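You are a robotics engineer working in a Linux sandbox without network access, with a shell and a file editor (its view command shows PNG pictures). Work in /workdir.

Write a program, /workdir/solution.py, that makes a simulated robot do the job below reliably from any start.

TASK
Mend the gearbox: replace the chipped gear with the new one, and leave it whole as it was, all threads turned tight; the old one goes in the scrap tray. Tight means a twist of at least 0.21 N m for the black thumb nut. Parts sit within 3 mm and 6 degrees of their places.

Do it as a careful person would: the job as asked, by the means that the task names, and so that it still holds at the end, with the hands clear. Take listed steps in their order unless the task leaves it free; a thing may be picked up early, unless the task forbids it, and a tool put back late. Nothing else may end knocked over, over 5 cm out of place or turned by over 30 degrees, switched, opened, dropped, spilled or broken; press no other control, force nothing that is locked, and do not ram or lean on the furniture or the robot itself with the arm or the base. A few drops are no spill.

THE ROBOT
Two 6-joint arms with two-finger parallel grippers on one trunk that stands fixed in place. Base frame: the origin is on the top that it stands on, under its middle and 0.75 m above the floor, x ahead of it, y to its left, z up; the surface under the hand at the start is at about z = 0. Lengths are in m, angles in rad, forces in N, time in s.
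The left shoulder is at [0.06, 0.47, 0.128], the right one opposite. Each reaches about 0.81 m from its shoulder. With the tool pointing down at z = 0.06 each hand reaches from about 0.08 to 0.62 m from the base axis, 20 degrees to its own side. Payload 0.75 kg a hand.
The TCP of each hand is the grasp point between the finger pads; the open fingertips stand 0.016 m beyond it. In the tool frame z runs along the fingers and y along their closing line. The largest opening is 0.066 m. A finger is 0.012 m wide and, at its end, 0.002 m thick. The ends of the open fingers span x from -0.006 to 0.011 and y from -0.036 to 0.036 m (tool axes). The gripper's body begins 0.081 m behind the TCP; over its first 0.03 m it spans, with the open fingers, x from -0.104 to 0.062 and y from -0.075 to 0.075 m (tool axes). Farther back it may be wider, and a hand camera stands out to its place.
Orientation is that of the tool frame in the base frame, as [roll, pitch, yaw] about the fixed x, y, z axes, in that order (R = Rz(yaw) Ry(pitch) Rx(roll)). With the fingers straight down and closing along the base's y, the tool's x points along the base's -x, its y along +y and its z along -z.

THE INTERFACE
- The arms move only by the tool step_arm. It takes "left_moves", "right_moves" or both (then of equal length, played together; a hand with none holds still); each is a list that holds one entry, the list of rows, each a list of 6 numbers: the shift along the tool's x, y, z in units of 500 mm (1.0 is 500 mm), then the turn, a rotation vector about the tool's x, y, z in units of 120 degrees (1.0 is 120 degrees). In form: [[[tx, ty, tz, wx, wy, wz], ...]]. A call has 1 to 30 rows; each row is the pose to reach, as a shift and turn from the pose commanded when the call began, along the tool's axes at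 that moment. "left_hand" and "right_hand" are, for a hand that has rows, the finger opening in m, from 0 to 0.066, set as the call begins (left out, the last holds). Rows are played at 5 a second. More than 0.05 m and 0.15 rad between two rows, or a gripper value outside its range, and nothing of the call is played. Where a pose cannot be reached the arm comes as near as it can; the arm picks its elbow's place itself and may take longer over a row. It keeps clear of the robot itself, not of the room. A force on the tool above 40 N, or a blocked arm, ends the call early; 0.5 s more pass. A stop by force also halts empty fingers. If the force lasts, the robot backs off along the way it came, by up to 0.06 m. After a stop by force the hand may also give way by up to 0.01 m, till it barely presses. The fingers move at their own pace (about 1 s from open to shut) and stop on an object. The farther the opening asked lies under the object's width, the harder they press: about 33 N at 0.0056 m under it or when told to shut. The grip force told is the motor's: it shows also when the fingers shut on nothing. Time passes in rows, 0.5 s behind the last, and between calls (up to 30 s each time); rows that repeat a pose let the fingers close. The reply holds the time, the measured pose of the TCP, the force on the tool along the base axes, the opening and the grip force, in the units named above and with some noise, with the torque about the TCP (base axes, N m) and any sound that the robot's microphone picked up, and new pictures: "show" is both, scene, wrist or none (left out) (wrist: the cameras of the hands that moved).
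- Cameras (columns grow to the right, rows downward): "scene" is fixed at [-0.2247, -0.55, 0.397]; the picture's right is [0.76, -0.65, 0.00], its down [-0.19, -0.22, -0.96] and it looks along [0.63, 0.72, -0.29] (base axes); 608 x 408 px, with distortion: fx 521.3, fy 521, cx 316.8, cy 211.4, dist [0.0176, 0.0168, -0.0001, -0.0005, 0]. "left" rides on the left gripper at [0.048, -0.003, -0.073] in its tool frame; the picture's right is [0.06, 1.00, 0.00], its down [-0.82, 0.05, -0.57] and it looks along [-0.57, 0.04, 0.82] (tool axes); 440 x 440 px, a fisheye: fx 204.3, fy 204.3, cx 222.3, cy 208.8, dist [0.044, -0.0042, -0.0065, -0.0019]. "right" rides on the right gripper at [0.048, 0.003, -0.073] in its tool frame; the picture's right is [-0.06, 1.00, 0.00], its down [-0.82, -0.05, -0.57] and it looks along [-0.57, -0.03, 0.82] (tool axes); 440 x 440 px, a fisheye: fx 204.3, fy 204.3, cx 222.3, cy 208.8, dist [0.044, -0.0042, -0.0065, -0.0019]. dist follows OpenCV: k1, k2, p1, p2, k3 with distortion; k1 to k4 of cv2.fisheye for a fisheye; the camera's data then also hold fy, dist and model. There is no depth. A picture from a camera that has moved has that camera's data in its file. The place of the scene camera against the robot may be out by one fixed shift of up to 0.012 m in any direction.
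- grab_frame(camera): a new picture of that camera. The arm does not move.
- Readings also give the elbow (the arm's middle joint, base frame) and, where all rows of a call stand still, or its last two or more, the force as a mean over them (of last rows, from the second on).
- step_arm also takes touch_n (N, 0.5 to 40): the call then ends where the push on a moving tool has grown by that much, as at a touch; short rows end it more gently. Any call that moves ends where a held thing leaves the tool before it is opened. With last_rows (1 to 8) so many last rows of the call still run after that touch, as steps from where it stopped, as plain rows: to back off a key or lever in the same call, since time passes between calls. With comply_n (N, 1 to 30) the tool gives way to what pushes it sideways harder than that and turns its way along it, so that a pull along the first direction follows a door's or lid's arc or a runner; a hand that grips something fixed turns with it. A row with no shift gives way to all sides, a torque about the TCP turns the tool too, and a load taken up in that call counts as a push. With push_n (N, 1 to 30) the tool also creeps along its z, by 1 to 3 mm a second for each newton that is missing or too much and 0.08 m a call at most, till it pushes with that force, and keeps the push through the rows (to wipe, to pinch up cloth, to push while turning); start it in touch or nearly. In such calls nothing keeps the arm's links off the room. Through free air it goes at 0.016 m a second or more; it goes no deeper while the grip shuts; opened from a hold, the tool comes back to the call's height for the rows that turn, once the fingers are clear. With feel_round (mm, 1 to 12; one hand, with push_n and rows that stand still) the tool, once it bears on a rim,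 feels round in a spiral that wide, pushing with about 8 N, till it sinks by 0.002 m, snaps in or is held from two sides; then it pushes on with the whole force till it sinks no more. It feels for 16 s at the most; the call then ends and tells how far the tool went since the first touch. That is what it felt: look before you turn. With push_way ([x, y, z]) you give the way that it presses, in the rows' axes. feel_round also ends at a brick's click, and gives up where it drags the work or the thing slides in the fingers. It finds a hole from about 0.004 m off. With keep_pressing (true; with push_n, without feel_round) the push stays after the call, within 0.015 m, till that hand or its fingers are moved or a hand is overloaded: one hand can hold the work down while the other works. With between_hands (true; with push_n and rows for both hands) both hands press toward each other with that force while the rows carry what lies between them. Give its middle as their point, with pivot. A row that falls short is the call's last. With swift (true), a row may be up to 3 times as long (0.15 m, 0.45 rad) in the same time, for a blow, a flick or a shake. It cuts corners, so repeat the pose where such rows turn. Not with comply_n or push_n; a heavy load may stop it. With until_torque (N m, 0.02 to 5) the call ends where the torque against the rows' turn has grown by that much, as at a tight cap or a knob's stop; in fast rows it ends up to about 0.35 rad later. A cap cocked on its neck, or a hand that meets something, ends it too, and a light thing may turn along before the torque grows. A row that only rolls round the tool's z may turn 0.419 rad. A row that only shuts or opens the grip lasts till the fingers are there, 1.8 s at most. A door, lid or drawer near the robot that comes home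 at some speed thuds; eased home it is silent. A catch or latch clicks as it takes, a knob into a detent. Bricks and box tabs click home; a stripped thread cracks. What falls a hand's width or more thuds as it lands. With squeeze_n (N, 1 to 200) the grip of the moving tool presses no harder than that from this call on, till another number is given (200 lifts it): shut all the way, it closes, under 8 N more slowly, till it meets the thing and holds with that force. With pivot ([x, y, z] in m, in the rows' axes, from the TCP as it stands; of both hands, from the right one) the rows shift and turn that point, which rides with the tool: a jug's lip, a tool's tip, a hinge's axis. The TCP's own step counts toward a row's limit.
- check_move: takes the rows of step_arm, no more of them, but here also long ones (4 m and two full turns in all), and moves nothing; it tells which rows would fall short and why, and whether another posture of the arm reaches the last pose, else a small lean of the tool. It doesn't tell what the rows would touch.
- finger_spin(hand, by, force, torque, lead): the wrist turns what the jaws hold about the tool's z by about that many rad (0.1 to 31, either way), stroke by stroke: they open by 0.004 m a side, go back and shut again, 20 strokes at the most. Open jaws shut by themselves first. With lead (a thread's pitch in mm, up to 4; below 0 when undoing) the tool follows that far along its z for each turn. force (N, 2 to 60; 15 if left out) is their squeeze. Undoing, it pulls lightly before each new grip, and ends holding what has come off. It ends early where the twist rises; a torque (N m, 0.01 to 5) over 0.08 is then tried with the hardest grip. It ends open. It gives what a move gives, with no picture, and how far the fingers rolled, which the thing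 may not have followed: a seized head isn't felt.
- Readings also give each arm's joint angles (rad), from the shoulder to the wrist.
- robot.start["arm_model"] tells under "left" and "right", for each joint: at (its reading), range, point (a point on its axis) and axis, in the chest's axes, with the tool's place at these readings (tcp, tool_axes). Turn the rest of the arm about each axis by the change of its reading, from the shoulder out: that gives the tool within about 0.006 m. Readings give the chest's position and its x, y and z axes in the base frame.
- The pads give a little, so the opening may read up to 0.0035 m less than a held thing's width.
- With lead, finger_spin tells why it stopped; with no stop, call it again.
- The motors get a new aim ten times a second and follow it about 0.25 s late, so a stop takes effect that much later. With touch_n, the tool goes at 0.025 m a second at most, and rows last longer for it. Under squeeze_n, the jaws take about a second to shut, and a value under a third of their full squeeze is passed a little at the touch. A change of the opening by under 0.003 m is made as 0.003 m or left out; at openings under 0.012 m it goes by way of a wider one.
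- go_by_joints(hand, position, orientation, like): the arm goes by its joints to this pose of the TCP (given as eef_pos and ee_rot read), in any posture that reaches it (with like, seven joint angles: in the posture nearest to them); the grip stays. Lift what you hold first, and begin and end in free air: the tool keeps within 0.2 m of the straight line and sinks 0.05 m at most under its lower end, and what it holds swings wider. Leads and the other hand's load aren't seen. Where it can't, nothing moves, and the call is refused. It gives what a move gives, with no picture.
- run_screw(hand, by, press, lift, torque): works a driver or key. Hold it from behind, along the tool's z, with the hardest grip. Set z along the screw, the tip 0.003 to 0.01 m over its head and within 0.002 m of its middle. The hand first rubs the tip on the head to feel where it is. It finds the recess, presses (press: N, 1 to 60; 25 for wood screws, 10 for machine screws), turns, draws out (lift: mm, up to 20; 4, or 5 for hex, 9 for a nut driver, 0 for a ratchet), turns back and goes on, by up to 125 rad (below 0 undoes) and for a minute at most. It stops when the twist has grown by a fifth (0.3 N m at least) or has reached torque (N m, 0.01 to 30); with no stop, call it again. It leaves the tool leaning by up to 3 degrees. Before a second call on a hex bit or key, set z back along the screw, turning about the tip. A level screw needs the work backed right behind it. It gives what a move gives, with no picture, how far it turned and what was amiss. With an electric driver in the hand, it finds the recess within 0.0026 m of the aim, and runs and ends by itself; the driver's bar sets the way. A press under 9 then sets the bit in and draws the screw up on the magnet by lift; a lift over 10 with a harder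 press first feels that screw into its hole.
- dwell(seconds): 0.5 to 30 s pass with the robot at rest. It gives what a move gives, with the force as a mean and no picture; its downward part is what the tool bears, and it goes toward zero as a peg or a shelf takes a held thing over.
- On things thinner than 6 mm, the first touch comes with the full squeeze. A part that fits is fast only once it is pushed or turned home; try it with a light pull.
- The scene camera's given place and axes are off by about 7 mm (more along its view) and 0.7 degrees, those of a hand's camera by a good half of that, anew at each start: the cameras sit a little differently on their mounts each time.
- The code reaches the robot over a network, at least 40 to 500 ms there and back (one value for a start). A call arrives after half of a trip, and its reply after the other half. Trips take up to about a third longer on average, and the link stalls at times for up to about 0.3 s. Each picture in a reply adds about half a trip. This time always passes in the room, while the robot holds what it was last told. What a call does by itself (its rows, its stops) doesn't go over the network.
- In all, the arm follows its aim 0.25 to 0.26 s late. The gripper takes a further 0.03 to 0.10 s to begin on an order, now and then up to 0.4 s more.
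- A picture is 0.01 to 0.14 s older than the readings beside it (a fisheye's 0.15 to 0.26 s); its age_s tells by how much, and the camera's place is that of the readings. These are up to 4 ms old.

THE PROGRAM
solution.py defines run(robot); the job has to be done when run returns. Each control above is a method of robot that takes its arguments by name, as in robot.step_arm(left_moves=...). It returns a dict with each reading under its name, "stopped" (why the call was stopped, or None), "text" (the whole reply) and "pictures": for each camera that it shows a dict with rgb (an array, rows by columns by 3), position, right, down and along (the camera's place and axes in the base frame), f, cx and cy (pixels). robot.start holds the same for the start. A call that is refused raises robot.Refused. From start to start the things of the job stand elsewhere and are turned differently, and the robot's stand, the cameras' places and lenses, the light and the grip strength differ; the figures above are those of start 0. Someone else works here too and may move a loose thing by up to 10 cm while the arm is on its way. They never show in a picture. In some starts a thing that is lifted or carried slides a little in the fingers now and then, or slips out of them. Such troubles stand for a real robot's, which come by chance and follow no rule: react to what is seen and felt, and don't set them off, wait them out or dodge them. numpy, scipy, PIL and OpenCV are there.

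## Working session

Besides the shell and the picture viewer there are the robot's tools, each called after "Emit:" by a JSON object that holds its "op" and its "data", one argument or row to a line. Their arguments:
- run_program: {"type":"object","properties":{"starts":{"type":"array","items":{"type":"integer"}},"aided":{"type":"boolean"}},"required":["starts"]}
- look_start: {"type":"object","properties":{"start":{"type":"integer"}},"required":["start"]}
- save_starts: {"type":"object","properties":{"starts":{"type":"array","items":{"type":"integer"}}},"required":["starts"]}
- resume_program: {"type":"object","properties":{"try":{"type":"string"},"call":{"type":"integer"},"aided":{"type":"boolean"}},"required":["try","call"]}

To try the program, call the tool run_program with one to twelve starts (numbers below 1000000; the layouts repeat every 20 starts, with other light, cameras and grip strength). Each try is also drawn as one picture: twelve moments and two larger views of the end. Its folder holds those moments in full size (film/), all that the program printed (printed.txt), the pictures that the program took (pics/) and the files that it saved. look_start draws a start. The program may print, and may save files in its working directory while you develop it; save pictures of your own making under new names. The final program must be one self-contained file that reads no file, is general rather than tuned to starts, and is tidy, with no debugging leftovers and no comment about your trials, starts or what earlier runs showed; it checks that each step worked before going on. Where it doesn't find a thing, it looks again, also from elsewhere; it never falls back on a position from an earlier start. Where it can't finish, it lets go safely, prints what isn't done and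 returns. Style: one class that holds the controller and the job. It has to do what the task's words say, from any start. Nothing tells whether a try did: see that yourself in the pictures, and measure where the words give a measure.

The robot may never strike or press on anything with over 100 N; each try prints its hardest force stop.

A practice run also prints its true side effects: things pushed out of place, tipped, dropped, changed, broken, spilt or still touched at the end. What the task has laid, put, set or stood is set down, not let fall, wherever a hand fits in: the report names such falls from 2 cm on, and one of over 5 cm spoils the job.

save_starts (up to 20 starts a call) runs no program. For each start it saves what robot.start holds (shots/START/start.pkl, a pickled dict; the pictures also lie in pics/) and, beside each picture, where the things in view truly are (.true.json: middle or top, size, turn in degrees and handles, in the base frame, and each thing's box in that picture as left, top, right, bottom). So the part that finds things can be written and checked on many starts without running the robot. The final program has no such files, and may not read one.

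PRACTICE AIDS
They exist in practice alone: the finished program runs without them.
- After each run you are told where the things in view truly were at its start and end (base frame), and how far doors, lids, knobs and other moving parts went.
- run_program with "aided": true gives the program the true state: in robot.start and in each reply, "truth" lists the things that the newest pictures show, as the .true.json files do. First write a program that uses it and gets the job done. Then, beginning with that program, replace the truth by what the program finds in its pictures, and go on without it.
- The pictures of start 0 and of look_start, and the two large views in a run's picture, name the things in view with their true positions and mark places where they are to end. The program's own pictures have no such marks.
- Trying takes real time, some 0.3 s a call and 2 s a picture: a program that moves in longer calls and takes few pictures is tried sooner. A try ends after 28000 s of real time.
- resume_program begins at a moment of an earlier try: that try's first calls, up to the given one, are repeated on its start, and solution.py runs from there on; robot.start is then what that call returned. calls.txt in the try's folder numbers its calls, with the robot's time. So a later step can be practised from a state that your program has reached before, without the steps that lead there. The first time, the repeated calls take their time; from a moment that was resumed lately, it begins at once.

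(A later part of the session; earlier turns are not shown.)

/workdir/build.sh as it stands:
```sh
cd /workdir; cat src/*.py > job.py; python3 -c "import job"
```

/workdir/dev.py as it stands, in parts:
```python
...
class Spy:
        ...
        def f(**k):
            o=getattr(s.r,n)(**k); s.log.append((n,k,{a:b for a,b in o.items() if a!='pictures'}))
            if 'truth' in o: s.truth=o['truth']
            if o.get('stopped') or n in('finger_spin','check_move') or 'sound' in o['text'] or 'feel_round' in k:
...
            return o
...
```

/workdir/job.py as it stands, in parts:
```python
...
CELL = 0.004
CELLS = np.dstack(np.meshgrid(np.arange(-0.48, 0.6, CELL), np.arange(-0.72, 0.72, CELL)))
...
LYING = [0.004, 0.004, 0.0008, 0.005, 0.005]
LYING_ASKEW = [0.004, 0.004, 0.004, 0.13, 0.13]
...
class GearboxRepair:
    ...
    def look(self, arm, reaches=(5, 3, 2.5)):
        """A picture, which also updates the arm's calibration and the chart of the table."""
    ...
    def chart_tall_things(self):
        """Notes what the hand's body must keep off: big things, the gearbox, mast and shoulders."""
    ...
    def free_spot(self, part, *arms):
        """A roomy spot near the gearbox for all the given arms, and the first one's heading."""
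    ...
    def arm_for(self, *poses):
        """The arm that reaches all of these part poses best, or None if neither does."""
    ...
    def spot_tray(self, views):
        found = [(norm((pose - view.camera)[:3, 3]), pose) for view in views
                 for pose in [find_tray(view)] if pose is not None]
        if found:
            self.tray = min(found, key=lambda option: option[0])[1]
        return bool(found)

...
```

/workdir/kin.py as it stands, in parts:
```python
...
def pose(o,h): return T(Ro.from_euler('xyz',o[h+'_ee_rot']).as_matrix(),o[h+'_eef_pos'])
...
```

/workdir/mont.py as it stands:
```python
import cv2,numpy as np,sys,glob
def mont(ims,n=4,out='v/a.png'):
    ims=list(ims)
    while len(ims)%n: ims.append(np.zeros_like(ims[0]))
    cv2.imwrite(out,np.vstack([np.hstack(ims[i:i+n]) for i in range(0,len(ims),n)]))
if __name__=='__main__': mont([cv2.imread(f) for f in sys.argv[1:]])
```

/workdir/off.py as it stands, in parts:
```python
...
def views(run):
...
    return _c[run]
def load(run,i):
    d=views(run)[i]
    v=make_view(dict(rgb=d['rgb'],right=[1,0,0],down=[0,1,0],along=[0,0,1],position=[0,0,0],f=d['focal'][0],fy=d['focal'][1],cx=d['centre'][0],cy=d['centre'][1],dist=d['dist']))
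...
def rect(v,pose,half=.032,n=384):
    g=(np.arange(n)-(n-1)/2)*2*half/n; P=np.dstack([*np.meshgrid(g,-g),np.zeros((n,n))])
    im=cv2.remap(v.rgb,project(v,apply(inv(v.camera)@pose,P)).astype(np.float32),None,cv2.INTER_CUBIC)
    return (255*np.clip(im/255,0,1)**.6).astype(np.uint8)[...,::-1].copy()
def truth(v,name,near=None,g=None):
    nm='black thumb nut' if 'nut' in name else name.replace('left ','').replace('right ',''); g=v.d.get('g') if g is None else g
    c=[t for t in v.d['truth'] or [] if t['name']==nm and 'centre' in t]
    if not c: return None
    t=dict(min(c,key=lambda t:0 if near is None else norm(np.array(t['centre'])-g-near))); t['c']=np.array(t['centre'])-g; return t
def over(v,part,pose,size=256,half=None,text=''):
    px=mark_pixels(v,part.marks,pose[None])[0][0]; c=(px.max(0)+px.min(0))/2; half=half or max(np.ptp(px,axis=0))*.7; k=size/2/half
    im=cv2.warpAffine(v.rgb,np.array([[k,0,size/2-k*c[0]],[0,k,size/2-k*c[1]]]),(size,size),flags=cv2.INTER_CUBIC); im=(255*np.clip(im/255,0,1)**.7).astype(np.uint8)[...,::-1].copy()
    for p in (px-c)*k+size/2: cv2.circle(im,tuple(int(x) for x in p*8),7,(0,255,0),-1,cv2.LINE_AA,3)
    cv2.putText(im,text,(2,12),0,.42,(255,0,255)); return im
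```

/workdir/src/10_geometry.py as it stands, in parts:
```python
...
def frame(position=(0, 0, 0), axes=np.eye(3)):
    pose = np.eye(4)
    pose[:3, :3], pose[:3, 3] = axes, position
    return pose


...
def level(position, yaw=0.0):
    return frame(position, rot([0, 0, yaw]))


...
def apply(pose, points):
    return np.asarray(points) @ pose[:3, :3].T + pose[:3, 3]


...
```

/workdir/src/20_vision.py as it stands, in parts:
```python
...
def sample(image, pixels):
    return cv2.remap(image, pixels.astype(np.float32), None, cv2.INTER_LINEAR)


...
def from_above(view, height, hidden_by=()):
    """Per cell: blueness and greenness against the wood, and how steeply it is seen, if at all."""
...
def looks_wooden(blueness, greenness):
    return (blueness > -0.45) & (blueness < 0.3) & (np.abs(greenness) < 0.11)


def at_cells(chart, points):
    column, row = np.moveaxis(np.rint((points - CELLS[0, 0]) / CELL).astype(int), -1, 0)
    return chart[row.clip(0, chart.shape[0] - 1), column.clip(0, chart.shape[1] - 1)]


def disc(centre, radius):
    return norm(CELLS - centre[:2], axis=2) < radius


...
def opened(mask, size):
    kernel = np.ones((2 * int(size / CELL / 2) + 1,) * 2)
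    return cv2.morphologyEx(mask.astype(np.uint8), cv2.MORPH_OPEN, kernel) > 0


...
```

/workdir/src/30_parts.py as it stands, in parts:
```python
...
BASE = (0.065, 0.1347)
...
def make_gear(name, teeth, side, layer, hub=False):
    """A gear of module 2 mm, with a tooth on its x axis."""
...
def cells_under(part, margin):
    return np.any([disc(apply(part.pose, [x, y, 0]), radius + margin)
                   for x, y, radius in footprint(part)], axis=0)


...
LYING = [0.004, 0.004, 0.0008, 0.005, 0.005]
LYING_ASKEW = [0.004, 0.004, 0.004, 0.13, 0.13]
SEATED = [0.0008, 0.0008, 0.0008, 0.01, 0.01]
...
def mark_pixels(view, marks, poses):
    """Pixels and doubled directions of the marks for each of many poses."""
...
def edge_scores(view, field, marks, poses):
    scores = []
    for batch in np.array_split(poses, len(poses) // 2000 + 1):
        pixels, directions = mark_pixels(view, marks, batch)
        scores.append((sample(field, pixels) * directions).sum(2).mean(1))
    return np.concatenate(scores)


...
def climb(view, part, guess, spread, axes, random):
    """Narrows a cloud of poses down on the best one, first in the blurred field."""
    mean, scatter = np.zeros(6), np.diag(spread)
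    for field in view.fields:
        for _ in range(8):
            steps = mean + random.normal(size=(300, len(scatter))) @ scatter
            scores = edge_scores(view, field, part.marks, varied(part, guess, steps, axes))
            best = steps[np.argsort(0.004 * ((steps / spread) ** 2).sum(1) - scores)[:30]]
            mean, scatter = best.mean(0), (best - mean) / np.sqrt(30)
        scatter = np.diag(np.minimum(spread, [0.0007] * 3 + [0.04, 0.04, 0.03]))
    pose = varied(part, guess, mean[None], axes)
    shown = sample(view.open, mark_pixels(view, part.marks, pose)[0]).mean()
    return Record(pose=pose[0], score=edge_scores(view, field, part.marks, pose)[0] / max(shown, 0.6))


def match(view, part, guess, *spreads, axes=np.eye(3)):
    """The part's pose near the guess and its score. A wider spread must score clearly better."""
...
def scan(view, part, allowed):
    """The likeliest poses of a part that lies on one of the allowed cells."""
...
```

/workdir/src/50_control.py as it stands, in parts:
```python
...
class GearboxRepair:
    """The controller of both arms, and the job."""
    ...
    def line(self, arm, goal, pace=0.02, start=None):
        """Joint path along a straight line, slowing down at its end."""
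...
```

```bash
cd /workdir; cat src/55*.py src/60*.py src/65*.py
```

```text
    # ------------------------------------------------------------ looking and calibration

    def snap(self, arm):
        """A picture from the hand at rest."""
        self.call("dwell", seconds=0.5)
        view = make_view(self.robot.grab_frame(camera=arm.name)["pictures"][arm.name])
        view.fingers = moved(finger_solids(self.gap(arm)), inv(arm.mount))
        load = moved(arm.held.solids, inv(arm.mount) @ arm.grip) if arm.held else []
        view.load = [(low, high, UNSEEN) for low, high, _ in load]
        view.open = open_pixels(view, view.fingers)
        view.fields = edge_fields(view)
        view.camera = self.tool(arm) @ arm.mount
        return view

    def gearbox(self):
        return sum((moved(part.solids, part.seat) for part in self.parts if part.fitted), fixed_solids())

    def track_gearbox(self, view, camera, reaches):
        solids = self.gearbox()
        return track(view, camera, lambda c: edge_sites(view, c, solids, moved(view.load, c)), reaches)

    def look(self, arm, reaches=(5, 3, 2.5)):
        """A picture, which also updates the arm's calibration and the chart of the table."""
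        view = self.snap(arm)
        fit = self.track_gearbox(view, view.camera, reaches)
        if fit.share > 0.75 and fit.count > 150:
            self.add_sighting(arm, fit)
            view.camera = self.tool(arm) @ arm.mount
        blueness, greenness, steepness = from_above(view, 0.004, self.gearbox())
        weight = steepness ** 4
        self.bare += (looks_wooden(blueness, greenness) - self.bare) * weight / (self.seen + weight + 1e-9)
        self.seen = np.minimum(self.seen + weight, 0.8)
        return view

    @staticmethod
    def add_sighting(arm, fit):
        lever = np.eye(6)
        lever[:3, 3:] = np.cross(np.eye(3), fit.camera[:3, 3]).T
        spread = 0.5 * lever @ inv(fit.information) @ lever.T
        spread += np.diag(np.square([0.0002] * 3 + [0.0008] * 3))
        arm.sightings.append((arm.q, fit.camera, inv(spread)))
        del arm.sightings[12:-30]
        arm.errors = fit_errors(arm)

    def find_mount(self, arm):
        """Finds where the camera sits on the hand from the fingers against the table."""
        for x, y in ((0.28, 0.35), (0.24, 0.25), (0.32, 0.45), (0.2, 0.15)):
            self.travel(arm, downward([x, arm.side * y, 0.2], -arm.side * 1.2), opening=OPEN)
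            view, gap = self.snap(arm), self.gap(arm)
            fit = track(view, arm.mount, lambda mount: finger_sites(view, mount, gap),
                        (20, 10, 5, 2.5, 2.5), hold=[0.006] * 3 + [0.008] * 3)
            if fit.share > 0.8:
                arm.mount = fit.camera
                return
        raise RuntimeError(f"the {arm.name} camera does not show its fingers")

    def find_gearbox(self, arm):
        for x, y, yaw in ((0.28, 0.12, -1.57), (0.27, 0.02, -1), (0.3, 0.3, 0), (0.2, 0, -1.57)):
            self.travel(arm, downward([x, arm.side * y, 0.22], arm.side * yaw))
            view = self.snap(arm)
            base = find_base(view)
            fit = max((self.track_gearbox(view, inv(base @ level([0, 0, 0], flip)) @ view.camera,
                                          (14, 10, 8, 5, 3, 2.5)) for flip in (0, np.pi)),
                      key=lambda option: option.share)
            if fit.share > 0.8 and fit.count > 200:
                seen = fit.camera @ inv(view.camera)
                stand = level([0, 0, 0], yaw_of(seen))
                arm.stand = frame((fit.camera - stand @ view.camera)[:3, 3] * [1, 1, 0]) @ stand
                self.add_sighting(arm, fit)
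                return
        raise RuntimeError("the gearbox is not to be seen")

    def calibrate(self, arm):
        """Learns the arm's errors by viewing the gearbox from many sides."""
        self.find_mount(arm)
        self.find_gearbox(arm)
        for x, y, yaw in ((0, 0.1, -2.3), (-0.05, 0.03, -1.3), (0.01, 0, -1.57), (-0.02, 0, -0.6),
                          (0, 0.1, 0), (0, 0, 0.8), (0, 0, 1.5), (-0.02, -0.05, 0)):
            self.travel(arm, downward([x, y * arm.side, 0.165], yaw * arm.side))
            rough = len(arm.sightings) < 3
            self.look(arm, (20, 14) * rough + (8, 5, 3, 2.5))
        if len(arm.sightings) < 5:
            raise RuntimeError(f"the {arm.name} arm could not be calibrated")

    def survey(self, arm, yaw=np.pi / 2):
        """Pictures of the arm's side of the table."""
        views = []
        for x, y in ((0.17, 0.12), (0.36, 0.12), (0.37, 0.27), (0.22, 0.27), (0.37, 0.43)):
            goal = arm.stand @ downward([x, arm.side * y, 0.18], -arm.side * yaw)
            goal[0, 3] = min(goal[0, 3], 0.07)
            self.travel(arm, goal, opening=OPEN)
            views.append(self.look(arm))
        return views

    # ------------------------------------------------------------ room on the table

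    def chart_tall_things(self):
        """Notes what the hand's body must keep off: big things, the gearbox, mast and shoulders."""
        left, right = (self.shoulder(self.arms[name]) * [1, 1, 0] for name in ("left", "right"))
        self.base = level((left + right) / 2, np.arctan2(*((left - right)[:2] * [-1, 1])))
        self.base = self.base @ frame([-self.active.points[0, 0], 0, 0])
        tall = opened((self.bare < 0.5) & (np.abs(CELLS) > np.add(BASE, 0.01)).any(2), 0.15)
        tall |= (np.abs(CELLS) < [0.025, 0.108]).all(2) | disc(self.base[:, 3], 0.04)
        self.tall = distances(tall | disc(left, 0.08) | disc(right, 0.08))

    def low_things(self, part):
        """Each cell's distance from the nearest thing on the table but the given part."""
        blocked = cv2.medianBlur((self.bare < 0.5).astype(np.uint8), 3) > 0
        if part.pose[2, 3] < 0.04:
            blocked &= ~cells_under(part, 0.01)
        for other in self.parts:
            if other is not part and other.pose is not None:
                blocked |= cells_under(other, 0.002)
        for arm in self.arms.values():
            blocked |= disc(self.shoulder(arm), 0.125)
        return distances(blocked)

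    def best_headings(self, arm, part, spots, yaws):
        """For each spot, the heading that leaves the hand most room there, and that room."""
        finger = min(OPEN / 2, part.radius + 0.008) + 0.006
        low = [[y, x, radius] for x, y, radius in footprint(part)] + [[0, finger, 0.01], [0, -finger, 0.01]]
        body = np.c_[oblong(0.033, 0.025) + [0.024, 0], np.full(4, 0.05)]
        charts = ((self.low_things(part), np.array(low)), (self.tall, body))
        bearings = np.array([self.bearing(arm, np.r_[spot, 0]) for spot in spots])
        rooms, merits = [], []
        for yaw in yaws:
            gaps = np.hstack([at_cells(chart, spots[:, None] + discs[:, :2] @ rot([0, 0, -yaw])[:2, :2])
                              - discs[:, 2] for chart, discs in charts])
            swing = np.abs(wrap(yaw - bearings))
            rooms.append(gaps.min(1) - (swing > SWING - 0.15))
            merits.append(-(np.minimum(gaps - 0.025, 0) ** 2).sum(1) - (swing > SWING - 0.15)
                          - 2e-5 * abs(wrap(yaw + arm.side * np.pi / 2)))
        best = np.argmax(merits, axis=0)
        return np.array(yaws)[best], np.array(rooms)[best, np.arange(len(spots))]

    def free_spot(self, part, *arms):
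        """A roomy spot near the gearbox for all the given arms, and the first one's heading."""
        spots = CELLS[::2, ::2][self.bare[::2, ::2] > 0.5]
        x, y, _ = apply(inv(self.base), np.c_[spots, np.zeros(len(spots))]).T
        spans = np.array([norm(spots - self.shoulder(arm)[:2], axis=1) for arm in arms])
        usable = (x > 0.03) & (np.abs(y) < 0.54) & (spots[:, 0] < 0.22)
        usable &= (spans.min(0) > 0.2) & (spans.max(0) < 0.55)
        spots, span = spots[usable], spans.max(0)[usable]
        yaws, rooms = zip(*(self.best_headings(arm, part, spots, np.arange(-6, 6) * np.pi / 6) for arm in arms))
        room = np.min(rooms, axis=0)
        if len(arms) == 1 and self.stack[-1].fitted:
            for kept_free in (self.relay, self.new_gear.pose[:2, 3]):
                room = np.minimum(room, norm(spots - kept_free, axis=1) - 0.045
                                  - footprint(part)[-1, 1:].sum())
        best = np.argmax(np.minimum(room, 0.022) - 0.02 * norm(spots, axis=1)
                         - 0.1 * np.maximum(span - 0.48, 0))
        if room[best] < -0.002:
            raise RuntimeError(f"there is no room to put the {part.name} down")
        return np.r_[spots[best], 0], yaws[0][best]

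    def arm_for(self, *poses):
        """The arm that reaches all of these part poses best, or None if neither does."""
        strains = {}
        for name, arm in self.arms.items():
            tools = [frame([*pose[:2, 3], 0.15 if pose[2, 3] > 0.03 else 0.06]) for pose in poses]
            strain = max(self.reach(arm, tool) for tool in tools)
            if strain < 0 or len(poses) == 1:
                strains[name] = strain - 0.012 * (arm is self.active and strain < 0)
        return self.arms[min(strains, key=strains.get)] if strains else None

    # ------------------------------------------------------------ finding things

    def spot(self, part, views):
        """Takes the part's pose from the picture that shows it best, if any does."""
        allowed = (self.tall > 0) | (np.abs(CELLS) < BASE).all(2)
        for other in self.parts:
            if other is not part and other.pose is not None and other.pose[2, 3] < PLATE_Z:
                allowed &= ~cells_under(other, 0)
        found = [option for view in views for option in scan(view, part, allowed)]
        best = max(found, key=lambda option: option.score, default=None)
        if best is None or best.score < part.least_score:
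            return False
        part.pose = best.pose
        return True

    def views_around(self, position):
        """Pictures of a place from one side after another, then of the whole table."""
        arm = self.arm_for(frame([*position[:2], 0]))
        for swing in (0, 1.4, -1.4):
            goal = downward([*position[:2], TRAVEL_Z], self.bearing(arm, position) + swing)
            while at_cells(self.tall, goal[:2, 3]) < 0.08 and abs(goal[0, 3]) > 0.07:
                goal[0, 3] *= 0.95
            self.travel(arm, goal, opening=OPEN)
            yield [self.look(arm)]
        for yaw in (np.pi / 2, 0.3):
            for other in sorted(self.arms.values(), key=lambda each: each is not self.active):
                yield self.survey(other, yaw)

    def on_its_pin(self, part, view):
        """Whether the part sits on its shaft or stud, at its seat or caught higher up."""
        heights = np.arange(0, part.pin_top - part.seat[2, 3], 0.0025)
        best = max((match(view, part, above(part.seat, z), SEATED) for z in heights),
                   key=lambda option: option.score)
        if best.score > part.least_score:
            part.pose = best.pose
        return best.score > part.least_score

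    def search(self, part):
        """Finds a part that is not where it was thought to be."""
        last = np.zeros(3) if part.pose is None else part.pose[:3, 3]
        near_pin = norm((last - part.seat[:3, 3])[:2]) < 0.015
        for views in self.views_around(last):
            if near_pin and self.on_its_pin(part, views[0]) or self.spot(part, views):
                return
        raise RuntimeError(f"the {part.name} is nowhere to be seen")

    def spot_tray(self, views):
        found = [(norm((pose - view.camera)[:3, 3]), pose) for view in views
                 for pose in [find_tray(view)] if pose is not None]
        if found:
            self.tray = min(found, key=lambda option: option[0])[1]
        return bool(found)

    def search_tray(self):
        last = np.array([0, -0.25, 0]) if self.tray is None else self.tray[:3, 3]
        if not any(self.spot_tray(views) for views in self.views_around(last)):
            raise RuntimeError("the scrap tray is nowhere to be seen")

    def measure_grip(self, arm):
        """Sees how the held part really lies in the fingers; returns the picture."""
        view, tool, part = self.look(arm), self.tool(arm), arm.held
        found = match(view, part, tool @ arm.grip, HELD, HELD_ASKEW, axes=tool[:3, :3])
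        if found.score < part.least_score:
            raise RuntimeError(f"the {part.name} does not show in the fingers")
        part.pose, arm.grip = found.pose, inv(tool) @ found.pose
        return view
```

```bash
cd /workdir; cat src/70*.py src/80*.py; cat dev.py; cat solution.py
```

```text
    # ------------------------------------------------------------ handling parts

    def foot(self, arm):
        """Height of the held part's underside."""
        return (self.tool(arm) @ arm.grip)[2, 3]

    def grasp_pose(self, arm, part):
        position, own = part.pose[:3, 3], yaw_of(part.pose)
        if position[2] > 0.04:
            yaws = [-arm.side * np.pi / 2]
        elif part.sort == "plate":
            yaws = [own - np.pi / 2, own + np.pi / 2]
        else:
            yaws = np.arange(-36, 36) * np.pi / 36
        yaw = self.best_headings(arm, part, position[None, :2], yaws)[0][0]
        if part.teeth:
            period = (2 - part.teeth % 2) * np.pi / part.teeth  # a finger spans two teeth
            yaw += wrap(own + np.pi / part.teeth + np.pi / 2 - yaw, period)
        return part.pose @ downward([0, 0, 0], yaw - own) @ frame(-GRIP_POINT)

    def home_in(self, arm, part):
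        """Hovers over a part until it is seen right under the fingers; returns the grasp pose."""
        spreads = [SEATED] if part.pose[2, 3] > 0.04 else [LYING, LYING_ASKEW]
        for _ in range(4):
            hover = self.grasp_pose(arm, part)
            self.travel(arm, hover @ frame([0, 0, -0.04]), opening=OPEN)
            found = match(self.look(arm), part, part.pose, *spreads)
            if found.score > part.least_score:
                part.pose = found.pose
            elif not part.fitted:
                break
            goal = self.grasp_pose(arm, part)
            if norm((goal - hover)[:3, 3]) < 0.008 and abs(wrap(heading(goal) - heading(hover))) < 0.35:
                return goal
        raise RuntimeError(f"the {part.name} is not where it was")

    def lower_onto(self, arm, goal, opening):
        """Lowers the open fingers round a part."""
        self.move(arm, goal @ frame([0, 0, -0.02]), 0.006, opening=opening)
        self.trim(arm, goal @ frame([0, 0, -0.02]), GRIP_POINT, 0.002)
        for _ in range(3):
            if self.move(arm, goal @ frame([0, 0, -0.007]), 0.004):
                self.move(arm, above(goal, 0.0005), 0.003)
            self.trim(arm, goal, GRIP_POINT, 0.0012)
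            miss = (self.tool(arm) - goal)[:3] @ np.r_[GRIP_POINT, 1]
            if norm(miss[:2]) < 0.002 and -0.0035 < miss[2] < 0.003:
                return
        if norm(miss) > 0.005:
            raise RuntimeError("the fingers do not get down round the part")

    def lift(self, arm, part):
        """Lifts the part that the fingers have shut on."""
        if not self.grips(arm, part):
            raise RuntimeError(f"the fingers missed the {part.name}")
        arm.held, arm.grip, part.fitted = part, inv(self.tool(arm)) @ part.pose, False
        arm.grip[1, 3] = 0
        self.rise(arm, 0.16 if part.pose[2, 3] > 0.03 else 0.06)
        self.measure_grip(arm)

    def pick(self, arm, part):
        self.lower_onto(arm, self.home_in(arm, part), 2 * part.radius + 0.016)
        self.set_fingers(arm, 0, squeeze_n=200)
        self.lift(arm, part)

    def sink(self, arm, z, force):
        """Lets the held part down under a light push; tells whether it got to the height z."""
        for _ in range(6):
            before = self.foot(arm)
            self.press(arm, force, np.zeros(int(np.clip((before - z) / 0.002 + 4, 5, 30))))
            if self.foot(arm) < z + 0.002 or self.foot(arm) > before - 0.0007:
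                break
        return self.foot(arm) < z + 0.002

    def let_go(self, arm):
        """Opens the fingers and backs off; returns a picture of the part that they held."""
        part, arm.held = arm.held, None
        part.pose = self.tool(arm) @ arm.grip
        self.step(arm, [[0, 0, -0.003, 0, 0, 0]] * 4, self.gap(arm) + 0.014)
        self.rise(arm, self.tool(arm)[2, 3] + 0.04)
        self.set_fingers(arm, OPEN)
        return self.look(arm)

    def put_down(self, arm, position, yaw):
        part, goal = arm.held, downward(position, yaw) @ frame(-arm.grip[:3, 3])
        self.travel(arm, above(goal, 0.045))
        self.measure_grip(arm)
        lowest = min(low[:, 2].min() for low, _, _ in moved(part.solids, goal @ arm.grip))
        self.move(arm, above(goal, position[2] - lowest + 0.01), 0.005)
        self.sink(arm, position[2] - 0.001, 4)
        if self.foot(arm) > position[2] + 0.008:
            self.bare[disc(position, 0.04)] = 0
            raise RuntimeError(f"something lies where the {part.name} was to go")
        view = self.let_go(arm)
        guess = level([*part.pose[:2, 3], position[2]], yaw_of(part.pose))
        found = match(view, part, guess, LYING, LYING_ASKEW)
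        if found.score < part.least_score:
            raise RuntimeError(f"the {part.name} does not lie where it was put")
        part.pose = found.pose

    def seat_pose(self, arm, view=None):
        """The tool pose that seats the held part: the plate in line, a gear in mesh."""
        part = arm.held
        yaw = -arm.side * np.pi / 2
        if part.sort == "nut":
            yaw = self.bearing(arm, part.seat[:3, 3]) + SWING - 0.1
        turn = yaw_of(downward([0, 0, 0], yaw) @ arm.grip)
        if part.sort == "plate":
            turn -= wrap(turn, np.pi)
        for mate in self.parts:
            if part.teeth and mate.teeth and mate.fitted and mate.seat[2, 3] == part.seat[2, 3]:
                found = view and match(view, mate, mate.pose, SEATED)
                if found and found.score > mate.least_score:
                    mate.pose = found.pose
                way = np.sign(mate.seat[1, 3]) * np.pi / 2
                phase = way - (np.pi + mate.teeth * (way + yaw_of(mate.pose))) / part.teeth
                turn += wrap(phase - turn, 2 * np.pi / part.teeth)
        return part.seat @ level([0, 0, 0], turn) @ inv(arm.grip)

    def slip_on(self, arm):
        """Slips the held part over its shaft or stud and down to where it comes to rest."""
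        part = arm.held
        seat, clear = part.seat[2, 3], part.pin_top - part.seat[2, 3]
        rest = seat + THREAD_LENGTH * (part.sort == "nut")
        self.travel(arm, above(self.seat_pose(arm), clear + 0.016))
        for attempt in range(4):
            goal = self.seat_pose(arm, self.measure_grip(arm))
            if arm.grip[2, 2] > -np.cos(0.14) or norm(arm.grip[:3, 3] - GRIP_POINT) > 0.007:
                raise RuntimeError(f"the {part.name} has slid in the fingers")
            self.move(arm, above(goal, clear + 0.008), 0.003)
            self.trim(arm, goal, arm.grip[:3, 3], 0.0005, 0.004 if part.sort == "plate" else 0.015, 8)
            entered = self.sink(arm, max(rest, part.pin_top - 0.01), 3)
            if not entered and attempt:
                self.press(arm, 4, np.zeros(5), feel_round=3)
                entered = self.foot(arm) < part.pin_top - 0.003
            if entered and not self.sink(arm, rest, 6) and part.teeth:
                self.press(arm, 8, 3.5 / part.teeth * np.sin(np.linspace(0, 4 * np.pi, 29)))
                self.sink(arm, rest, 10)
            if self.foot(arm) < rest + 0.002:
                return
            self.rise(arm, goal[2, 3] + clear + 0.018)
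        raise RuntimeError(f"the {part.name} does not go on")

    # ------------------------------------------------------------ the thumb nuts

    @staticmethod
    def wrist(arm):
        """The wrist's roll, growing in the way that tightens."""
        return arm.q[5] * np.sign(arm.axes[5] @ arm.tool[:3, 2])

    def roll(self, arm, angle, opening=None, pace=0.38, **options):
        """Sets the fingers, then rolls the wrist alone; returns how far it went."""
        count, start = int(abs(angle) / pace) + 1, self.wrist(arm)
        rows = [[0, 0, 0, 0, 0, angle * k / count] for k in range(opening is None, count + 1)]
        self.step(arm, rows, opening, **options)
        return self.wrist(arm) - start

    def stroke(self, arm, nut, way, **options):
        """Takes a new grip on the nut and turns it as far as the wrist goes; 1 tightens."""
        self.roll(arm, -way * SWING - self.wrist(arm), 2 * nut.radius + 0.011)
        goal = downward(nut.seat[:3, 3] + [0, 0, TIP + 0.004], heading(self.tool(arm)))
        for _ in range(4):
            high = self.tool(arm)[2, 3] - goal[2, 3]
            if abs(high) > 0.0028:
                self.step(arm, [[0, 0, high, 0, 0, 0]])
        self.trim(arm, goal, np.zeros(3), 0.0012)
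        turned = self.roll(arm, 2 * way * SWING, 0, **options)
        if not self.grips(arm, nut):
            raise RuntimeError(f"the fingers missed the {nut.name}")
        return abs(turned)

    def unscrew(self, arm, nut):
        self.lower_onto(arm, self.home_in(arm, nut) @ frame([GRIP_POINT[0], 0, 0]), 0.044)
        self.step(arm, [[0, 0, -0.003, 0, 0, 0]])
        turned, nut.fitted = 0, False
        for _ in range(24):
            turned += self.stroke(arm, nut, -1, squeeze_n=200)
            if turned * THREAD_PITCH / (2 * np.pi) > THREAD_LENGTH + 0.0015:
                nut.pose, pose = above(nut.seat, THREAD_LENGTH), self.tool(arm)
                grip = inv(pose) @ nut.pose
                self.move(arm, above(pose, 0.006), 0.002)
                if self.tool(arm)[2, 3] > pose[2, 3] + 0.0025:
                    nut.pose = self.tool(arm) @ grip
                    return self.lift(arm, nut)
        raise RuntimeError(f"the {nut.name} does not come off")

    def tighten(self, arm, nut):
        pass

    # ------------------------------------------------------------ the job

    def get_ready(self):
        views = []
        for name in ("right", "left"):
            self.calibrate(self.arms[name])
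            views += self.survey(self.arms[name])
        self.chart_tall_things()
        if not self.spot_tray(views):
            self.search_tray()
        if not self.spot(self.new_gear, views):
            self.search(self.new_gear)
        self.relay = self.free_spot(self.stack[-1], *self.arms.values())[0][:2]

    def fetch(self, part, destination):
        """Picks a part up with an arm that reaches its destination, handing it over if need be."""
        arm = self.arm_for(part.pose, destination)
        if arm is None:
            giver, arm = self.arm_for(part.pose), self.arm_for(destination)
            if giver is not arm:
                self.pick(giver, part)
                self.put_down(giver, *self.free_spot(part, giver, arm))
        if destination is self.tray:
            self.search_tray()
        self.pick(arm, part)
        return arm

    def take_off(self, part):
        arm = self.arm_for(part.pose)
        if part.pose[2, 3] < 0.008:
            return
        if part.sort == "nut" and NUT_Z - 0.003 < part.pose[2, 3] < NUT_Z + THREAD_LENGTH - 0.001:
            self.unscrew(arm, part)
        else:
            self.pick(arm, part)
        self.put_down(arm, *self.free_spot(part, arm))

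    def scrap(self, part):
        if (np.abs(apply(inv(self.tray), part.pose[:3, 3])) < [0.03, 0.045, 0.004]).all():
            return
        arm = self.fetch(part, self.tray)
        bearing = self.bearing(arm, self.tray[:3, 3])
        self.put_down(arm, self.tray[:3, 3], bearing + wrap(yaw_of(self.tray) - bearing, np.pi))

    def put_on(self, part):
        arm = self.fetch(part, part.seat)
        self.slip_on(arm)
        if part.sort == "nut":
            self.tighten(arm, part)
        view = self.let_go(arm)
        found = match(view, part, level(part.seat[:3, 3], yaw_of(part.pose)), SEATED)
        if found.score > part.least_score:
            part.pose = found.pose
        part.fitted = True

    def recover(self, part):
        """After a mishap, gets the part to lie in a known place and the hand empty."""
        arm = self.active
        if arm.held:
            self.rise(arm, 0.16)
            self.put_down(arm, *self.free_spot(part, arm))
        else:
            self.set_fingers(arm, max(self.gap(arm), 2 * part.radius + 0.014), squeeze_n=200)
            self.rise(arm, 0.16)
            self.search(part)

    def steps(self):
        *others, chipped = self.stack
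        return ([(self.take_off, part) for part in others] + [(self.scrap, chipped)]
                + [(self.put_on, part) for part in [self.new_gear] + others[::-1]])
"""debug harness: logs calls, checkpoints state"""
import pickle,glob,os,time,traceback,job
from job import *
np.set_printoptions(precision=1,suppress=True,linewidth=200)
class Spy:
    def __init__(s,r): s.r=r; s.start=r.start; s.Refused=r.Refused; s.log=[]; s.f=open('log.txt','w',buffering=1)
    def __getattr__(s,n):
        def f(**k):
            o=getattr(s.r,n)(**k); s.log.append((n,k,{a:b for a,b in o.items() if a!='pictures'}))
            if 'truth' in o: s.truth=o['truth']
            if o.get('stopped') or n in('finger_spin','check_move') or 'sound' in o['text'] or 'feel_round' in k:
                print('   !!',len(s.log),n,o.get('stopped'),'|'.join(l for l in o['text'].split('\n') if not l.startswith(('left_','right_','chest','left joints','right joints','clock','stop'))),file=s.f)
            return o
        return f
class Dev(GearboxRepair):
    def __init__(s,robot,state=None):
        s.views_=[]; spy=Spy(robot); s.n0=0
        if state:
            s.robot=spy; s.reply=robot.start; s.__dict__.update(pickle.load(open(state,'rb'))); s.read_joints()
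        else:
            super().__init__(spy)
            if 'truth' in robot.start: s.g=np.array([t for t in robot.start['truth'] if t['name']=='end plate'][0]['centre'])*[1,1,0]; spy.truth=robot.start['truth']
    def say(s,*a): print(s.n0+len(s.robot.log),round(s.reply['clock']),*a,file=s.robot.f)
    def mark(s,name):
        d={k:v for k,v in s.__dict__.items() if k not in('robot','reply','views_')}; d['n0']=s.n0+len(s.robot.log)
        pickle.dump(d,open(f"state_{d['n0']}.pkl",'wb')); s.say('=== MARK',name)
    def snap(s,arm):
        v=super().snap(arm)
        s.views_.append(dict(rgb=v.rgb.astype(np.uint8),n=s.n0+len(s.robot.log),arm=arm.name,camera=v.camera,mount=arm.mount,gap=s.gap(arm),focal=v.focal,centre=v.centre,dist=v.dist,held=arm.held and arm.held.name,grip=arm.grip,parts=[(p.name,p.pose,p.fitted) for p in s.parts],truth=s.robot.__dict__.get('truth'),stand=arm.stand,q=arm.q,g=s.__dict__.get('g')))
        v.id=len(s.views_)-1; v.arm=arm.name
        return v
    def track_gearbox(s,view,c,r):
        fit=super().track_gearbox(view,c,r); tip=apply(inv(s.arms[view.arm].mount),[0,0,TIP])
        s.say('  sight',view.id,view.arm,round(fit.share,2),fit.count,'tip',(apply(fit.camera,tip)-apply(c,tip))*1e3,'rot',difference(fit.camera,c)[3:]*1e3)
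        return fit
    def look(s,arm,*a):
        v=super().look(arm,*a); s.views_[v.id]['camera']=v.camera; return v
    def where(s,arm,tag='',goal=None):
        t=s.tool(arm); r=s.reply; h=arm.name
        s.say(tag,'tip',apply(t,[0,0,TIP])*1e3,'lean',np.degrees(t[:2,2]),'yaw',round(np.degrees(heading(t)),1),'gap',round(s.gap(arm)*1e3,1),r[h+'_grasp_force'],'F',r[h+'_wrist_force'],r[h+'_ft_torque'])
    def true(s,name):
        for t in s.robot.truth:
            if t['name']==name and 'centre' in t: s.say('     TRUE',name,(np.array(t['centre'])-s.g)*1e3,t['yaw'],t['tilt'])
    def close(s):
        pickle.dump(s.views_,open('views.pkl','wb')); pickle.dump(s.robot.log,open('log.pkl','wb'))
import sys; sys.path.insert(0,'/workdir')
from dev import *
def run(robot):
    s=Dev(robot)
    try:
        L,R=s.arms['left'],s.arms['right']; s.rest(L)
        for a in (R,L):
            s.calibrate(a); s.survey(a)
            if a is R: s.rest(a)
        s.mark('surveyed')
        t=[t for v in s.views_ for t in v['truth'] if t['name']=='new gear'][-1]; c=np.array(t['centre'])-s.g
        for z in (.15,.1,.062):
            s.travel(L,downward([c[0]-.02*(z>.09),c[1],z],-np.pi/2)); s.look(L)
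    finally: s.close()
```

```bash
cd /workdir; cat a12.py off.py show.py lg.sh; ls runs
```

```text
from off import *
import sys
ims=[]; maps=[]
class Rb: pass
for st in (0,1,2,3,4,5,6,7,8,11,15,17):
    run=f'010_start{st}'; V=views(run); r=Rb(); r.start=pickle.load(open(f'shots/{st}/start.pkl','rb')); s=GearboxRepair(r)
    s.arms=pickle.load(open(glob.glob(f'runs/{run}/state*')[0],'rb'))['arms']; s.active=s.arms['left']; s.track_gearbox=lambda *a:Record(share=0)
    vs=[load(run,i) for i in range(len(V)) if not np.allclose(V[i]['stand'],np.eye(4))]
    for v in vs[:-3]: s.snap=lambda a:v; s.look(None)
    sv=[v for v in vs if v.d['arm']=='right'][-5:]+vs[-8:-3]; s.chart_tall_things(); t0=time.time()
    ok=s.spot_tray(sv); tt=[t for t in (truth(v,'scrap tray') for v in vs) if t][0]; tn=[t for t in (truth(v,'new gear') for v in vs) if t][0]
    al=(s.tall>0); F=[f for v in sv for f in scan(v,s.new_gear,al)]; good=[round(float(f.score),2) for f in F if norm(f.pose[:2,3]-tn['c'][:2])<.01]; bad=max(f.score for f in F if norm(f.pose[:2,3]-tn['c'][:2])>=.01)
    b=max(F,key=lambda f:f.score); s.new_gear.pose=b.pose; f=match(vs[-1],s.new_gear,b.pose,LYING,LYING_ASKEW); c=apply(f.pose,[0,0,.0065])
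    print(st,'base',(s.base[:2,3]+V[0]['g'][:2])*1e3,'tray',ok and ((s.tray[:2,3]-tt['c'][:2])*1e3,round(wrap(np.degrees(yaw_of(s.tray))-tt['yaw']-90,180))),'gear',sorted(good)[::-1][:3],round(float(bad),2),(apply(b.pose,[0,0,.0065])-tn['c'])*1e3,round(np.degrees(norm(b.pose[:2,2]))),'close',round(float(f.score),2),(c-tn['c'])*1e3,round(np.degrees(norm(f.pose[:2,2]))),round(time.time()-t0))
    s.new_gear.pose=f.pose; pos,yaw=s.free_spot(s.stack[-1],*s.arms.values()); s.relay=pos[:2]
    im=np.dstack([(s.bare*255).astype(np.uint8)]*3); im[s.tall==0]=(150,60,60); im[disc(pos,.027)]=(0,0,255)
    for k,p in enumerate(s.stack[:-1]):
        a=s.active=s.arm_for(p.pose); pos,yaw=s.free_spot(p,a); p.pose=level(pos,yaw+np.pi/2); p.fitted=False; im[cells_under(p,0)]=(0,160,0) if a.side>0 else (0,160,200)
        c=(pos[:2]-CELLS[0,0])/CELL; cv2.line(im,tuple(c.astype(int)),tuple((c+9*np.array([np.cos(yaw),np.sin(yaw)])).astype(int)),(255,0,255))
    maps.append(im[30:310,20:220][::-1])
mont(maps,6)
"""offline helpers"""
from dev import *
from mont import mont
_c={}
def views(run):
    if run not in _c: _c[run]=pickle.load(open(sorted(glob.glob('/workdir/runs/'+run+('' if 'start' in run else '*')))[0]+'/views.pkl','rb'))
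    return _c[run]
def load(run,i):
    d=views(run)[i]
    v=make_view(dict(rgb=d['rgb'],right=[1,0,0],down=[0,1,0],along=[0,0,1],position=[0,0,0],f=d['focal'][0],fy=d['focal'][1],cx=d['centre'][0],cy=d['centre'][1],dist=d['dist']))
    v.camera=d['camera']; v.fingers=moved(finger_solids(d['gap']),inv(d['mount'])); v.d=d; v.tool=v.camera@inv(d['mount']); v.load=[]; v.open=open_pixels(v,v.fingers); v.fields=edge_fields(v); return v
def rect(v,pose,half=.032,n=384):
    g=(np.arange(n)-(n-1)/2)*2*half/n; P=np.dstack([*np.meshgrid(g,-g),np.zeros((n,n))])
    im=cv2.remap(v.rgb,project(v,apply(inv(v.camera)@pose,P)).astype(np.float32),None,cv2.INTER_CUBIC)
    return (255*np.clip(im/255,0,1)**.6).astype(np.uint8)[...,::-1].copy()
def truth(v,name,near=None,g=None):
    nm='black thumb nut' if 'nut' in name else name.replace('left ','').replace('right ',''); g=v.d.get('g') if g is None else g
    c=[t for t in v.d['truth'] or [] if t['name']==nm and 'centre' in t]
    if not c: return None
    t=dict(min(c,key=lambda t:0 if near is None else norm(np.array(t['centre'])-g-near))); t['c']=np.array(t['centre'])-g; return t
def over(v,part,pose,size=256,half=None,text=''):
    px=mark_pixels(v,part.marks,pose[None])[0][0]; c=(px.max(0)+px.min(0))/2; half=half or max(np.ptp(px,axis=0))*.7; k=size/2/half
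    im=cv2.warpAffine(v.rgb,np.array([[k,0,size/2-k*c[0]],[0,k,size/2-k*c[1]]]),(size,size),flags=cv2.INTER_CUBIC); im=(255*np.clip(im/255,0,1)**.7).astype(np.uint8)[...,::-1].copy()
    for p in (px-c)*k+size/2: cv2.circle(im,tuple(int(x) for x in p*8),7,(0,255,0),-1,cv2.LINE_AA,3)
    cv2.putText(im,text,(2,12),0,.42,(255,0,255)); return im
"""show.py run idx... [crop=x,y,w,h] [z=2] [n=4]"""
import sys,glob,pickle,cv2,numpy as np
from mont import mont
o=dict(a.split('=') for a in sys.argv[2:] if '=' in a); ix=[int(a) for a in sys.argv[2:] if '=' not in a]
d=sorted(glob.glob('runs/'+sys.argv[1]+'*'))[0]; V=pickle.load(open(d+'/views.pkl','rb')); x,y,w,h=map(int,o.get('crop','110,60,220,180').split(',')); z=float(o.get('z',2))
def f(i):
    im=cv2.resize(V[i]['rgb'][y:y+h,x:x+w,::-1],None,fx=z,fy=z,interpolation=cv2.INTER_CUBIC); cv2.putText(im,f"{i%len(V)}/{V[i]['n']}",(3,14),0,.5,(0,255,0)); return im
mont([f(i) for i in ix],int(o.get('n',4)))
sed 's/  */ /g; s/\[ /[/g; s/ \]/]/g' $(ls -d /workdir/runs/$1* | head -1)/log.txt | cut -c1-${2:-170}
002_start19
003_start12
003_start2
003_start8
003_start9
004_start9
005_start9
006_start9
007_start9
008_start9
009_start9
010_start0
010_start1
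010_start11
010_start15
010_start17
010_start2
010_start3
010_start4
010_start5
010_start6
010_start7
010_start8
```

```bash
cd /workdir; python3 - <<'E'
import re
p='src/30_parts.py'; s=open(p).read()
s=s.replace("""            steps = mean + random.normal(size=(300, len(scatter))) @ scatter
""","""            steps = mean + random.normal(size=(300, len(scatter))) @ scatter
            steps = steps.clip(-2.2 * spread, 2.2 * spread)
""")
s=s.replace("LYING_ASKEW = [0.004, 0.004, 0.004, 0.13, 0.13]","LYING_ASKEW = [0.004, 0.004, 0.004, 0.11, 0.11]")
open(p,'w').write(s)
p='src/60_planning.py'; s=open(p).read()
s=s.replace("""        tall = opened((self.bare < 0.5) & (np.abs(CELLS) > np.add(BASE, 0.01)).any(2), 0.15)
""","""        taken = ~opened(self.bare > 0.5, 0.024)
        tall = opened(taken & (np.abs(CELLS) > np.add(BASE, 0.01)).any(2), 0.15)
""")
open(p,'w').write(s)
E
./build.sh; time python3 a12.py
```

```text
0 base [-2.1  0.1] tray (array([-2.4,  3.4]), 0) gear [0.5] 0.95 [ -59.7 -621.8    3.8] 41 close 0.0 [ -59.7 -621.8    3.8] 41 11
1 base [-0.4 -0.9] tray (array([0., 1.]), 0) gear [] 0.98 [ -86.7 -712.1    3. ] 45 close 0.0 [ -86.7 -712.1    3. ] 45 12
2 base [-3.9 -1.1] tray (array([0.9, 1.7]), 0) gear [] 0.96 [297.4 -76.2  11.6] 38 close 0.0 [297.4 -76.2  11.6] 38 11
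3 base [-8.2  0.2] tray (array([0.8, 0.4]), 1) gear [] 0.99 [-42.2 -40.6  10.6] 40 close 0.14 [-38.9 -39.3  10.5] 40 12
4 base [ 6.3 -1. ] tray (array([0.4, 1.3]), 0) gear [] 1.0 [  40.7 -392.4    6.9] 39 close 0.0 [  40.7 -392.4    6.9] 39 11
5 base [1.7 0.4] tray (array([-1.7, -0.5]), 0) gear [] 0.98 [-485.  -560.2    0.9] 41 close 0.0 [-485.  -560.2    0.9] 41 12
6 base [-3.5  2.5] tray (array([3.2, 6.4]), -2) gear [] 1.0 [-73.2   4.9  14.3] 39 close 0.12 [-74.7   0.9  14.4] 39 12
7 base [0.6 0.4] tray (array([0.4, 0.9]), 1) gear [] 0.9 [   3.9 -467.     1.7] 46 close 0.0 [   3.9 -467.     1.7] 46 11
8 base [-1.7 -1.3] tray (array([-0.8,  2.3]), 0) gear [] 0.94 [-354.5  261.8    4.1] 45 close 0.0 [-354.5  261.8    4.1] 45 12
11 base [ 3.3 -1.8] tray (array([-1.5,  1.3]), 0) gear [] 0.98 [ 128.  -125.2   -4.8] 41 close 0.83 [ 106.5 -145.8    4.2] 36 12
15 base [-6.7 -0.7] tray False gear [] 0.98 [121.9  95.8   6.7] 44 close 0.96 [109.2  72.3  -9.9] 43 12
17 base [-3.6  2.2] tray (array([0.2, 0. ]), 0) gear [] 0.97 [-146.3 -330.     7.6] 43 close 0.0 [-146.3 -330.     7.6] 43 10bash: ./build.sh: Permission denied

real	2m58.443s
user	2m56.967s
sys	0m1.743s
```

```bash
cd /workdir; chmod +x build.sh; ./build.sh; nproc; cat > a13.py <<'E'
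from off import *
import sys
from multiprocessing import Pool
class Rb: pass
def one(st):
    cv2.setNumThreads(1)
    run=f'010_start{st}'; V=views(run); r=Rb(); r.start=pickle.load(open(f'shots/{st}/start.pkl','rb')); s=GearboxRepair(r)
    s.arms=pickle.load(open(glob.glob(f'runs/{run}/state*')[0],'rb'))['arms']; s.active=s.arms['left']; s.track_gearbox=lambda *a:Record(share=0)
    vs=[load(run,i) for i in range(len(V)) if not np.allclose(V[i]['stand'],np.eye(4))]
    for v in vs[:-3]: s.snap=lambda a:v; s.look(None)
    sv=[v for v in vs if v.d['arm']=='right'][-5:]+vs[-8:-3]; s.chart_tall_things(); t0=time.process_time()
    ok=s.spot_tray(sv); tt=[t for t in (truth(v,'scrap tray') for v in vs) if t][0]; tn=[t for t in (truth(v,'new gear') for v in vs) if t][0]
    al=(s.tall>0); F=[(f,v) for v in sv for f in scan(v,s.new_gear,al)]; good=[round(float(f.score),2) for f,v in F if norm(f.pose[:2,3]-tn['c'][:2])<.01]; bad,bv=max(((f,v) for f,v in F if norm(f.pose[:2,3]-tn['c'][:2])>=.01),key=lambda o:o[0].score)
    b,v=max(F,key=lambda f:f[0].score); s.new_gear.pose=b.pose; f=match(vs[-1],s.new_gear,b.pose,LYING,LYING_ASKEW); c=apply(f.pose,[0,0,.0065])
    print(st,'tray',ok,'gear',sorted(good)[::-1][:3],round(float(bad.score),2),(apply(b.pose,[0,0,.0065])-tn['c'])*1e3,round(np.degrees(norm(b.pose[:2,2]))),'close',round(float(f.score),2),(c-tn['c'])*1e3,round(np.degrees(norm(f.pose[:2,2]))),round(time.process_time()-t0),flush=True)
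    o=[over(v,s.new_gear,b.pose,160),over(bv,s.new_gear,bad.pose,160)]
    s.new_gear.pose=f.pose; pos,yaw=s.free_spot(s.stack[-1],*s.arms.values()); s.relay=pos[:2]
    im=np.dstack([(s.bare*255).astype(np.uint8)]*3); im[s.tall==0]=(150,60,60); im[disc(pos,.027)]=(0,0,255)
    for k,p in enumerate(s.stack[:-1]):
        a=s.active=s.arm_for(p.pose); pos,yaw=s.free_spot(p,a); p.pose=level(pos,yaw+np.pi/2); p.fitted=False; im[cells_under(p,0)]=(0,160,0) if a.side>0 else (0,160,200)
        c=(pos[:2]-CELLS[0,0])/CELL; cv2.line(im,tuple(c.astype(int)),tuple((c+9*np.array([np.cos(yaw),np.sin(yaw)])).astype(int)),(255,0,255))
    return im[30:310,20:220][::-1],o
R=Pool(4).map(one,(0,1,2,3,4,5,6,7,8,11,15,17))
mont([r[0] for r in R],6); os.rename('v/a.png','v/b.png'); mont(sum((r[1] for r in R),[]),8)
E
time OMP_NUM_THREADS=1 python3 a13.py
```

```text
2
2 tray True gear [] 0.27 [ 124.9 -180.1   33. ] 8 close 0.0 [ 124.9 -180.1   33. ] 8 13
1 tray True gear [] 0.28 [-146.7 -185.8    6.3] 11 close 0.0 [-146.7 -185.8    6.3] 11 13
3 tray True gear [] 0.25 [-142.3   69.7   10.5] 10 close 0.0 [-142.3   69.7   10.5] 10 14
0 tray True gear [0.5] 0.26 [ 1.  -0.5 -0.9] 8 close 0.63 [ 0.3 -0.4 -1.1] 9 14
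5 tray True gear [] 0.27 [-491.7 -581.     2.3] 13 close 0.0 [-491.7 -581.     2.3] 13 14
4 tray True gear [] 0.28 [ 64.7 -81.9  12.7] 4 close 0.25 [ 63.  -76.    7.7] 19 15
6 tray True gear [] 0.25 [-84.4  11.5  33.2] 10 close 0.15 [-84.4  15.3  32.4] 10 15
7 tray True gear [] 0.24 [-92.  -23.1  -4.5] 19 close 0.53 [-98.9 -20.5  -3.3] 36 15
8 tray True gear [] 0.21 [-243.7 -567.3    2.1] 1 close 0.0 [-243.7 -567.3    2.1] 1 14
15 tray False gear [] 0.24 [ 122.5 -452.6    1.1] 14 close 0.0 [ 122.5 -452.6    1.1] 14 13
11 tray True gear [] 0.28 [ -69.  -402.9    6.5] 5 close 0.05 [ -60.2 -409.7    7.4] 5 14
17 tray True gear [] 0.23 [-154.3 -136.5    9.7] 9 close 0.0 [-154.3 -136.5    9.7] 9 13
real	1m48.213s
user	3m29.652s
sys	0m3.822s
```

```bash
cd /workdir; cat > a14.py <<'E'
from off import *
ims=[]
g=make_gear('new gear',25,-1,1)
for st in (0,1,2,3,4,5,6,7,8,11,15,17):
    run=f'010_start{st}'; V=views(run); vs=[load(run,i) for i in range(len(V)-8,len(V))]
    tn=[t for t in (truth(v,'new gear') for v in vs) if t][0]
    v=min(vs[:5],key=lambda v:norm(v.camera[:3,3]-tn['c'])+ (0 if sample(v.open,mark_pixels(v,g.marks,level(tn['c']-[0,0,.0065])[None])[0]).mean()>.8 else 1))
    P=level(tn['c']-[0,0,.0065]); f=match(v,g,P,LYING); f2=match(v,g,P,LYING_ASKEW)
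    b,gr,steep=from_above(v,g.height); odd=cv2.blur(1.0-looks_wooden(b,gr),(7,7))
    print(st,tn['c']*1e3,round(norm(v.camera[:3,3]-tn['c']),3),'steep %.2f odd %.2f coarse %.2f'%(at_cells(steep,tn['c'][:2]),at_cells(odd,tn['c'][:2]),edge_scores(v,v.fields[0],g.marks[::2],level(f.pose[:3,3])[None])[0]),'%.2f %.2f'%(f.score,f2.score))
    ims+= [rect(v,P@frame([0,0,.0128]),.05,160),over(v,g,f.pose,160)]
mont(ims,8)
E
python3 a14.py
```

```text
0 [ 65. 240.  11.] 0.249 steep 0.97 odd 0.84 coarse 0.09 0.46 0.50
1 [142. 306.  13.] 0.253 steep 0.94 odd 1.00 coarse 0.03 0.33 0.33
2 [-170.  133.    7.] 0.251 steep 0.97 odd 0.84 coarse 0.05 0.41 0.41
3 [97. 47.  7.] 0.262 steep 0.94 odd 0.84 coarse 0.06 0.49 0.49
4 [-69. 202.   7.] 0.253 steep 0.97 odd 0.80 coarse 0.08 0.53 0.53
5 [ 82. 404.   7.] 0.25 steep 0.98 odd 0.82 coarse 0.04 0.43 0.43
6 [125.  -6.   7.] 0.273 steep 0.88 odd 0.86 coarse 0.04 0.44 0.44
7 [ 85. 284.  13.] 0.251 steep 0.96 odd 1.00 coarse 0.05 0.45 0.45
8 [242. 200.   7.] 0.312 steep 0.77 odd 0.96 coarse 0.00 0.03 0.15
11 [ 59. 290.  13.] 0.24 steep 0.95 odd 1.00 coarse 0.06 0.44 0.44
15 [105. 143.   7.] 0.265 steep 0.92 odd 0.84 coarse 0.04 0.44 0.44
17 [107.  12.   7.] 0.274 steep 0.88 odd 0.92 coarse 0.02 0.36 0.37
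```

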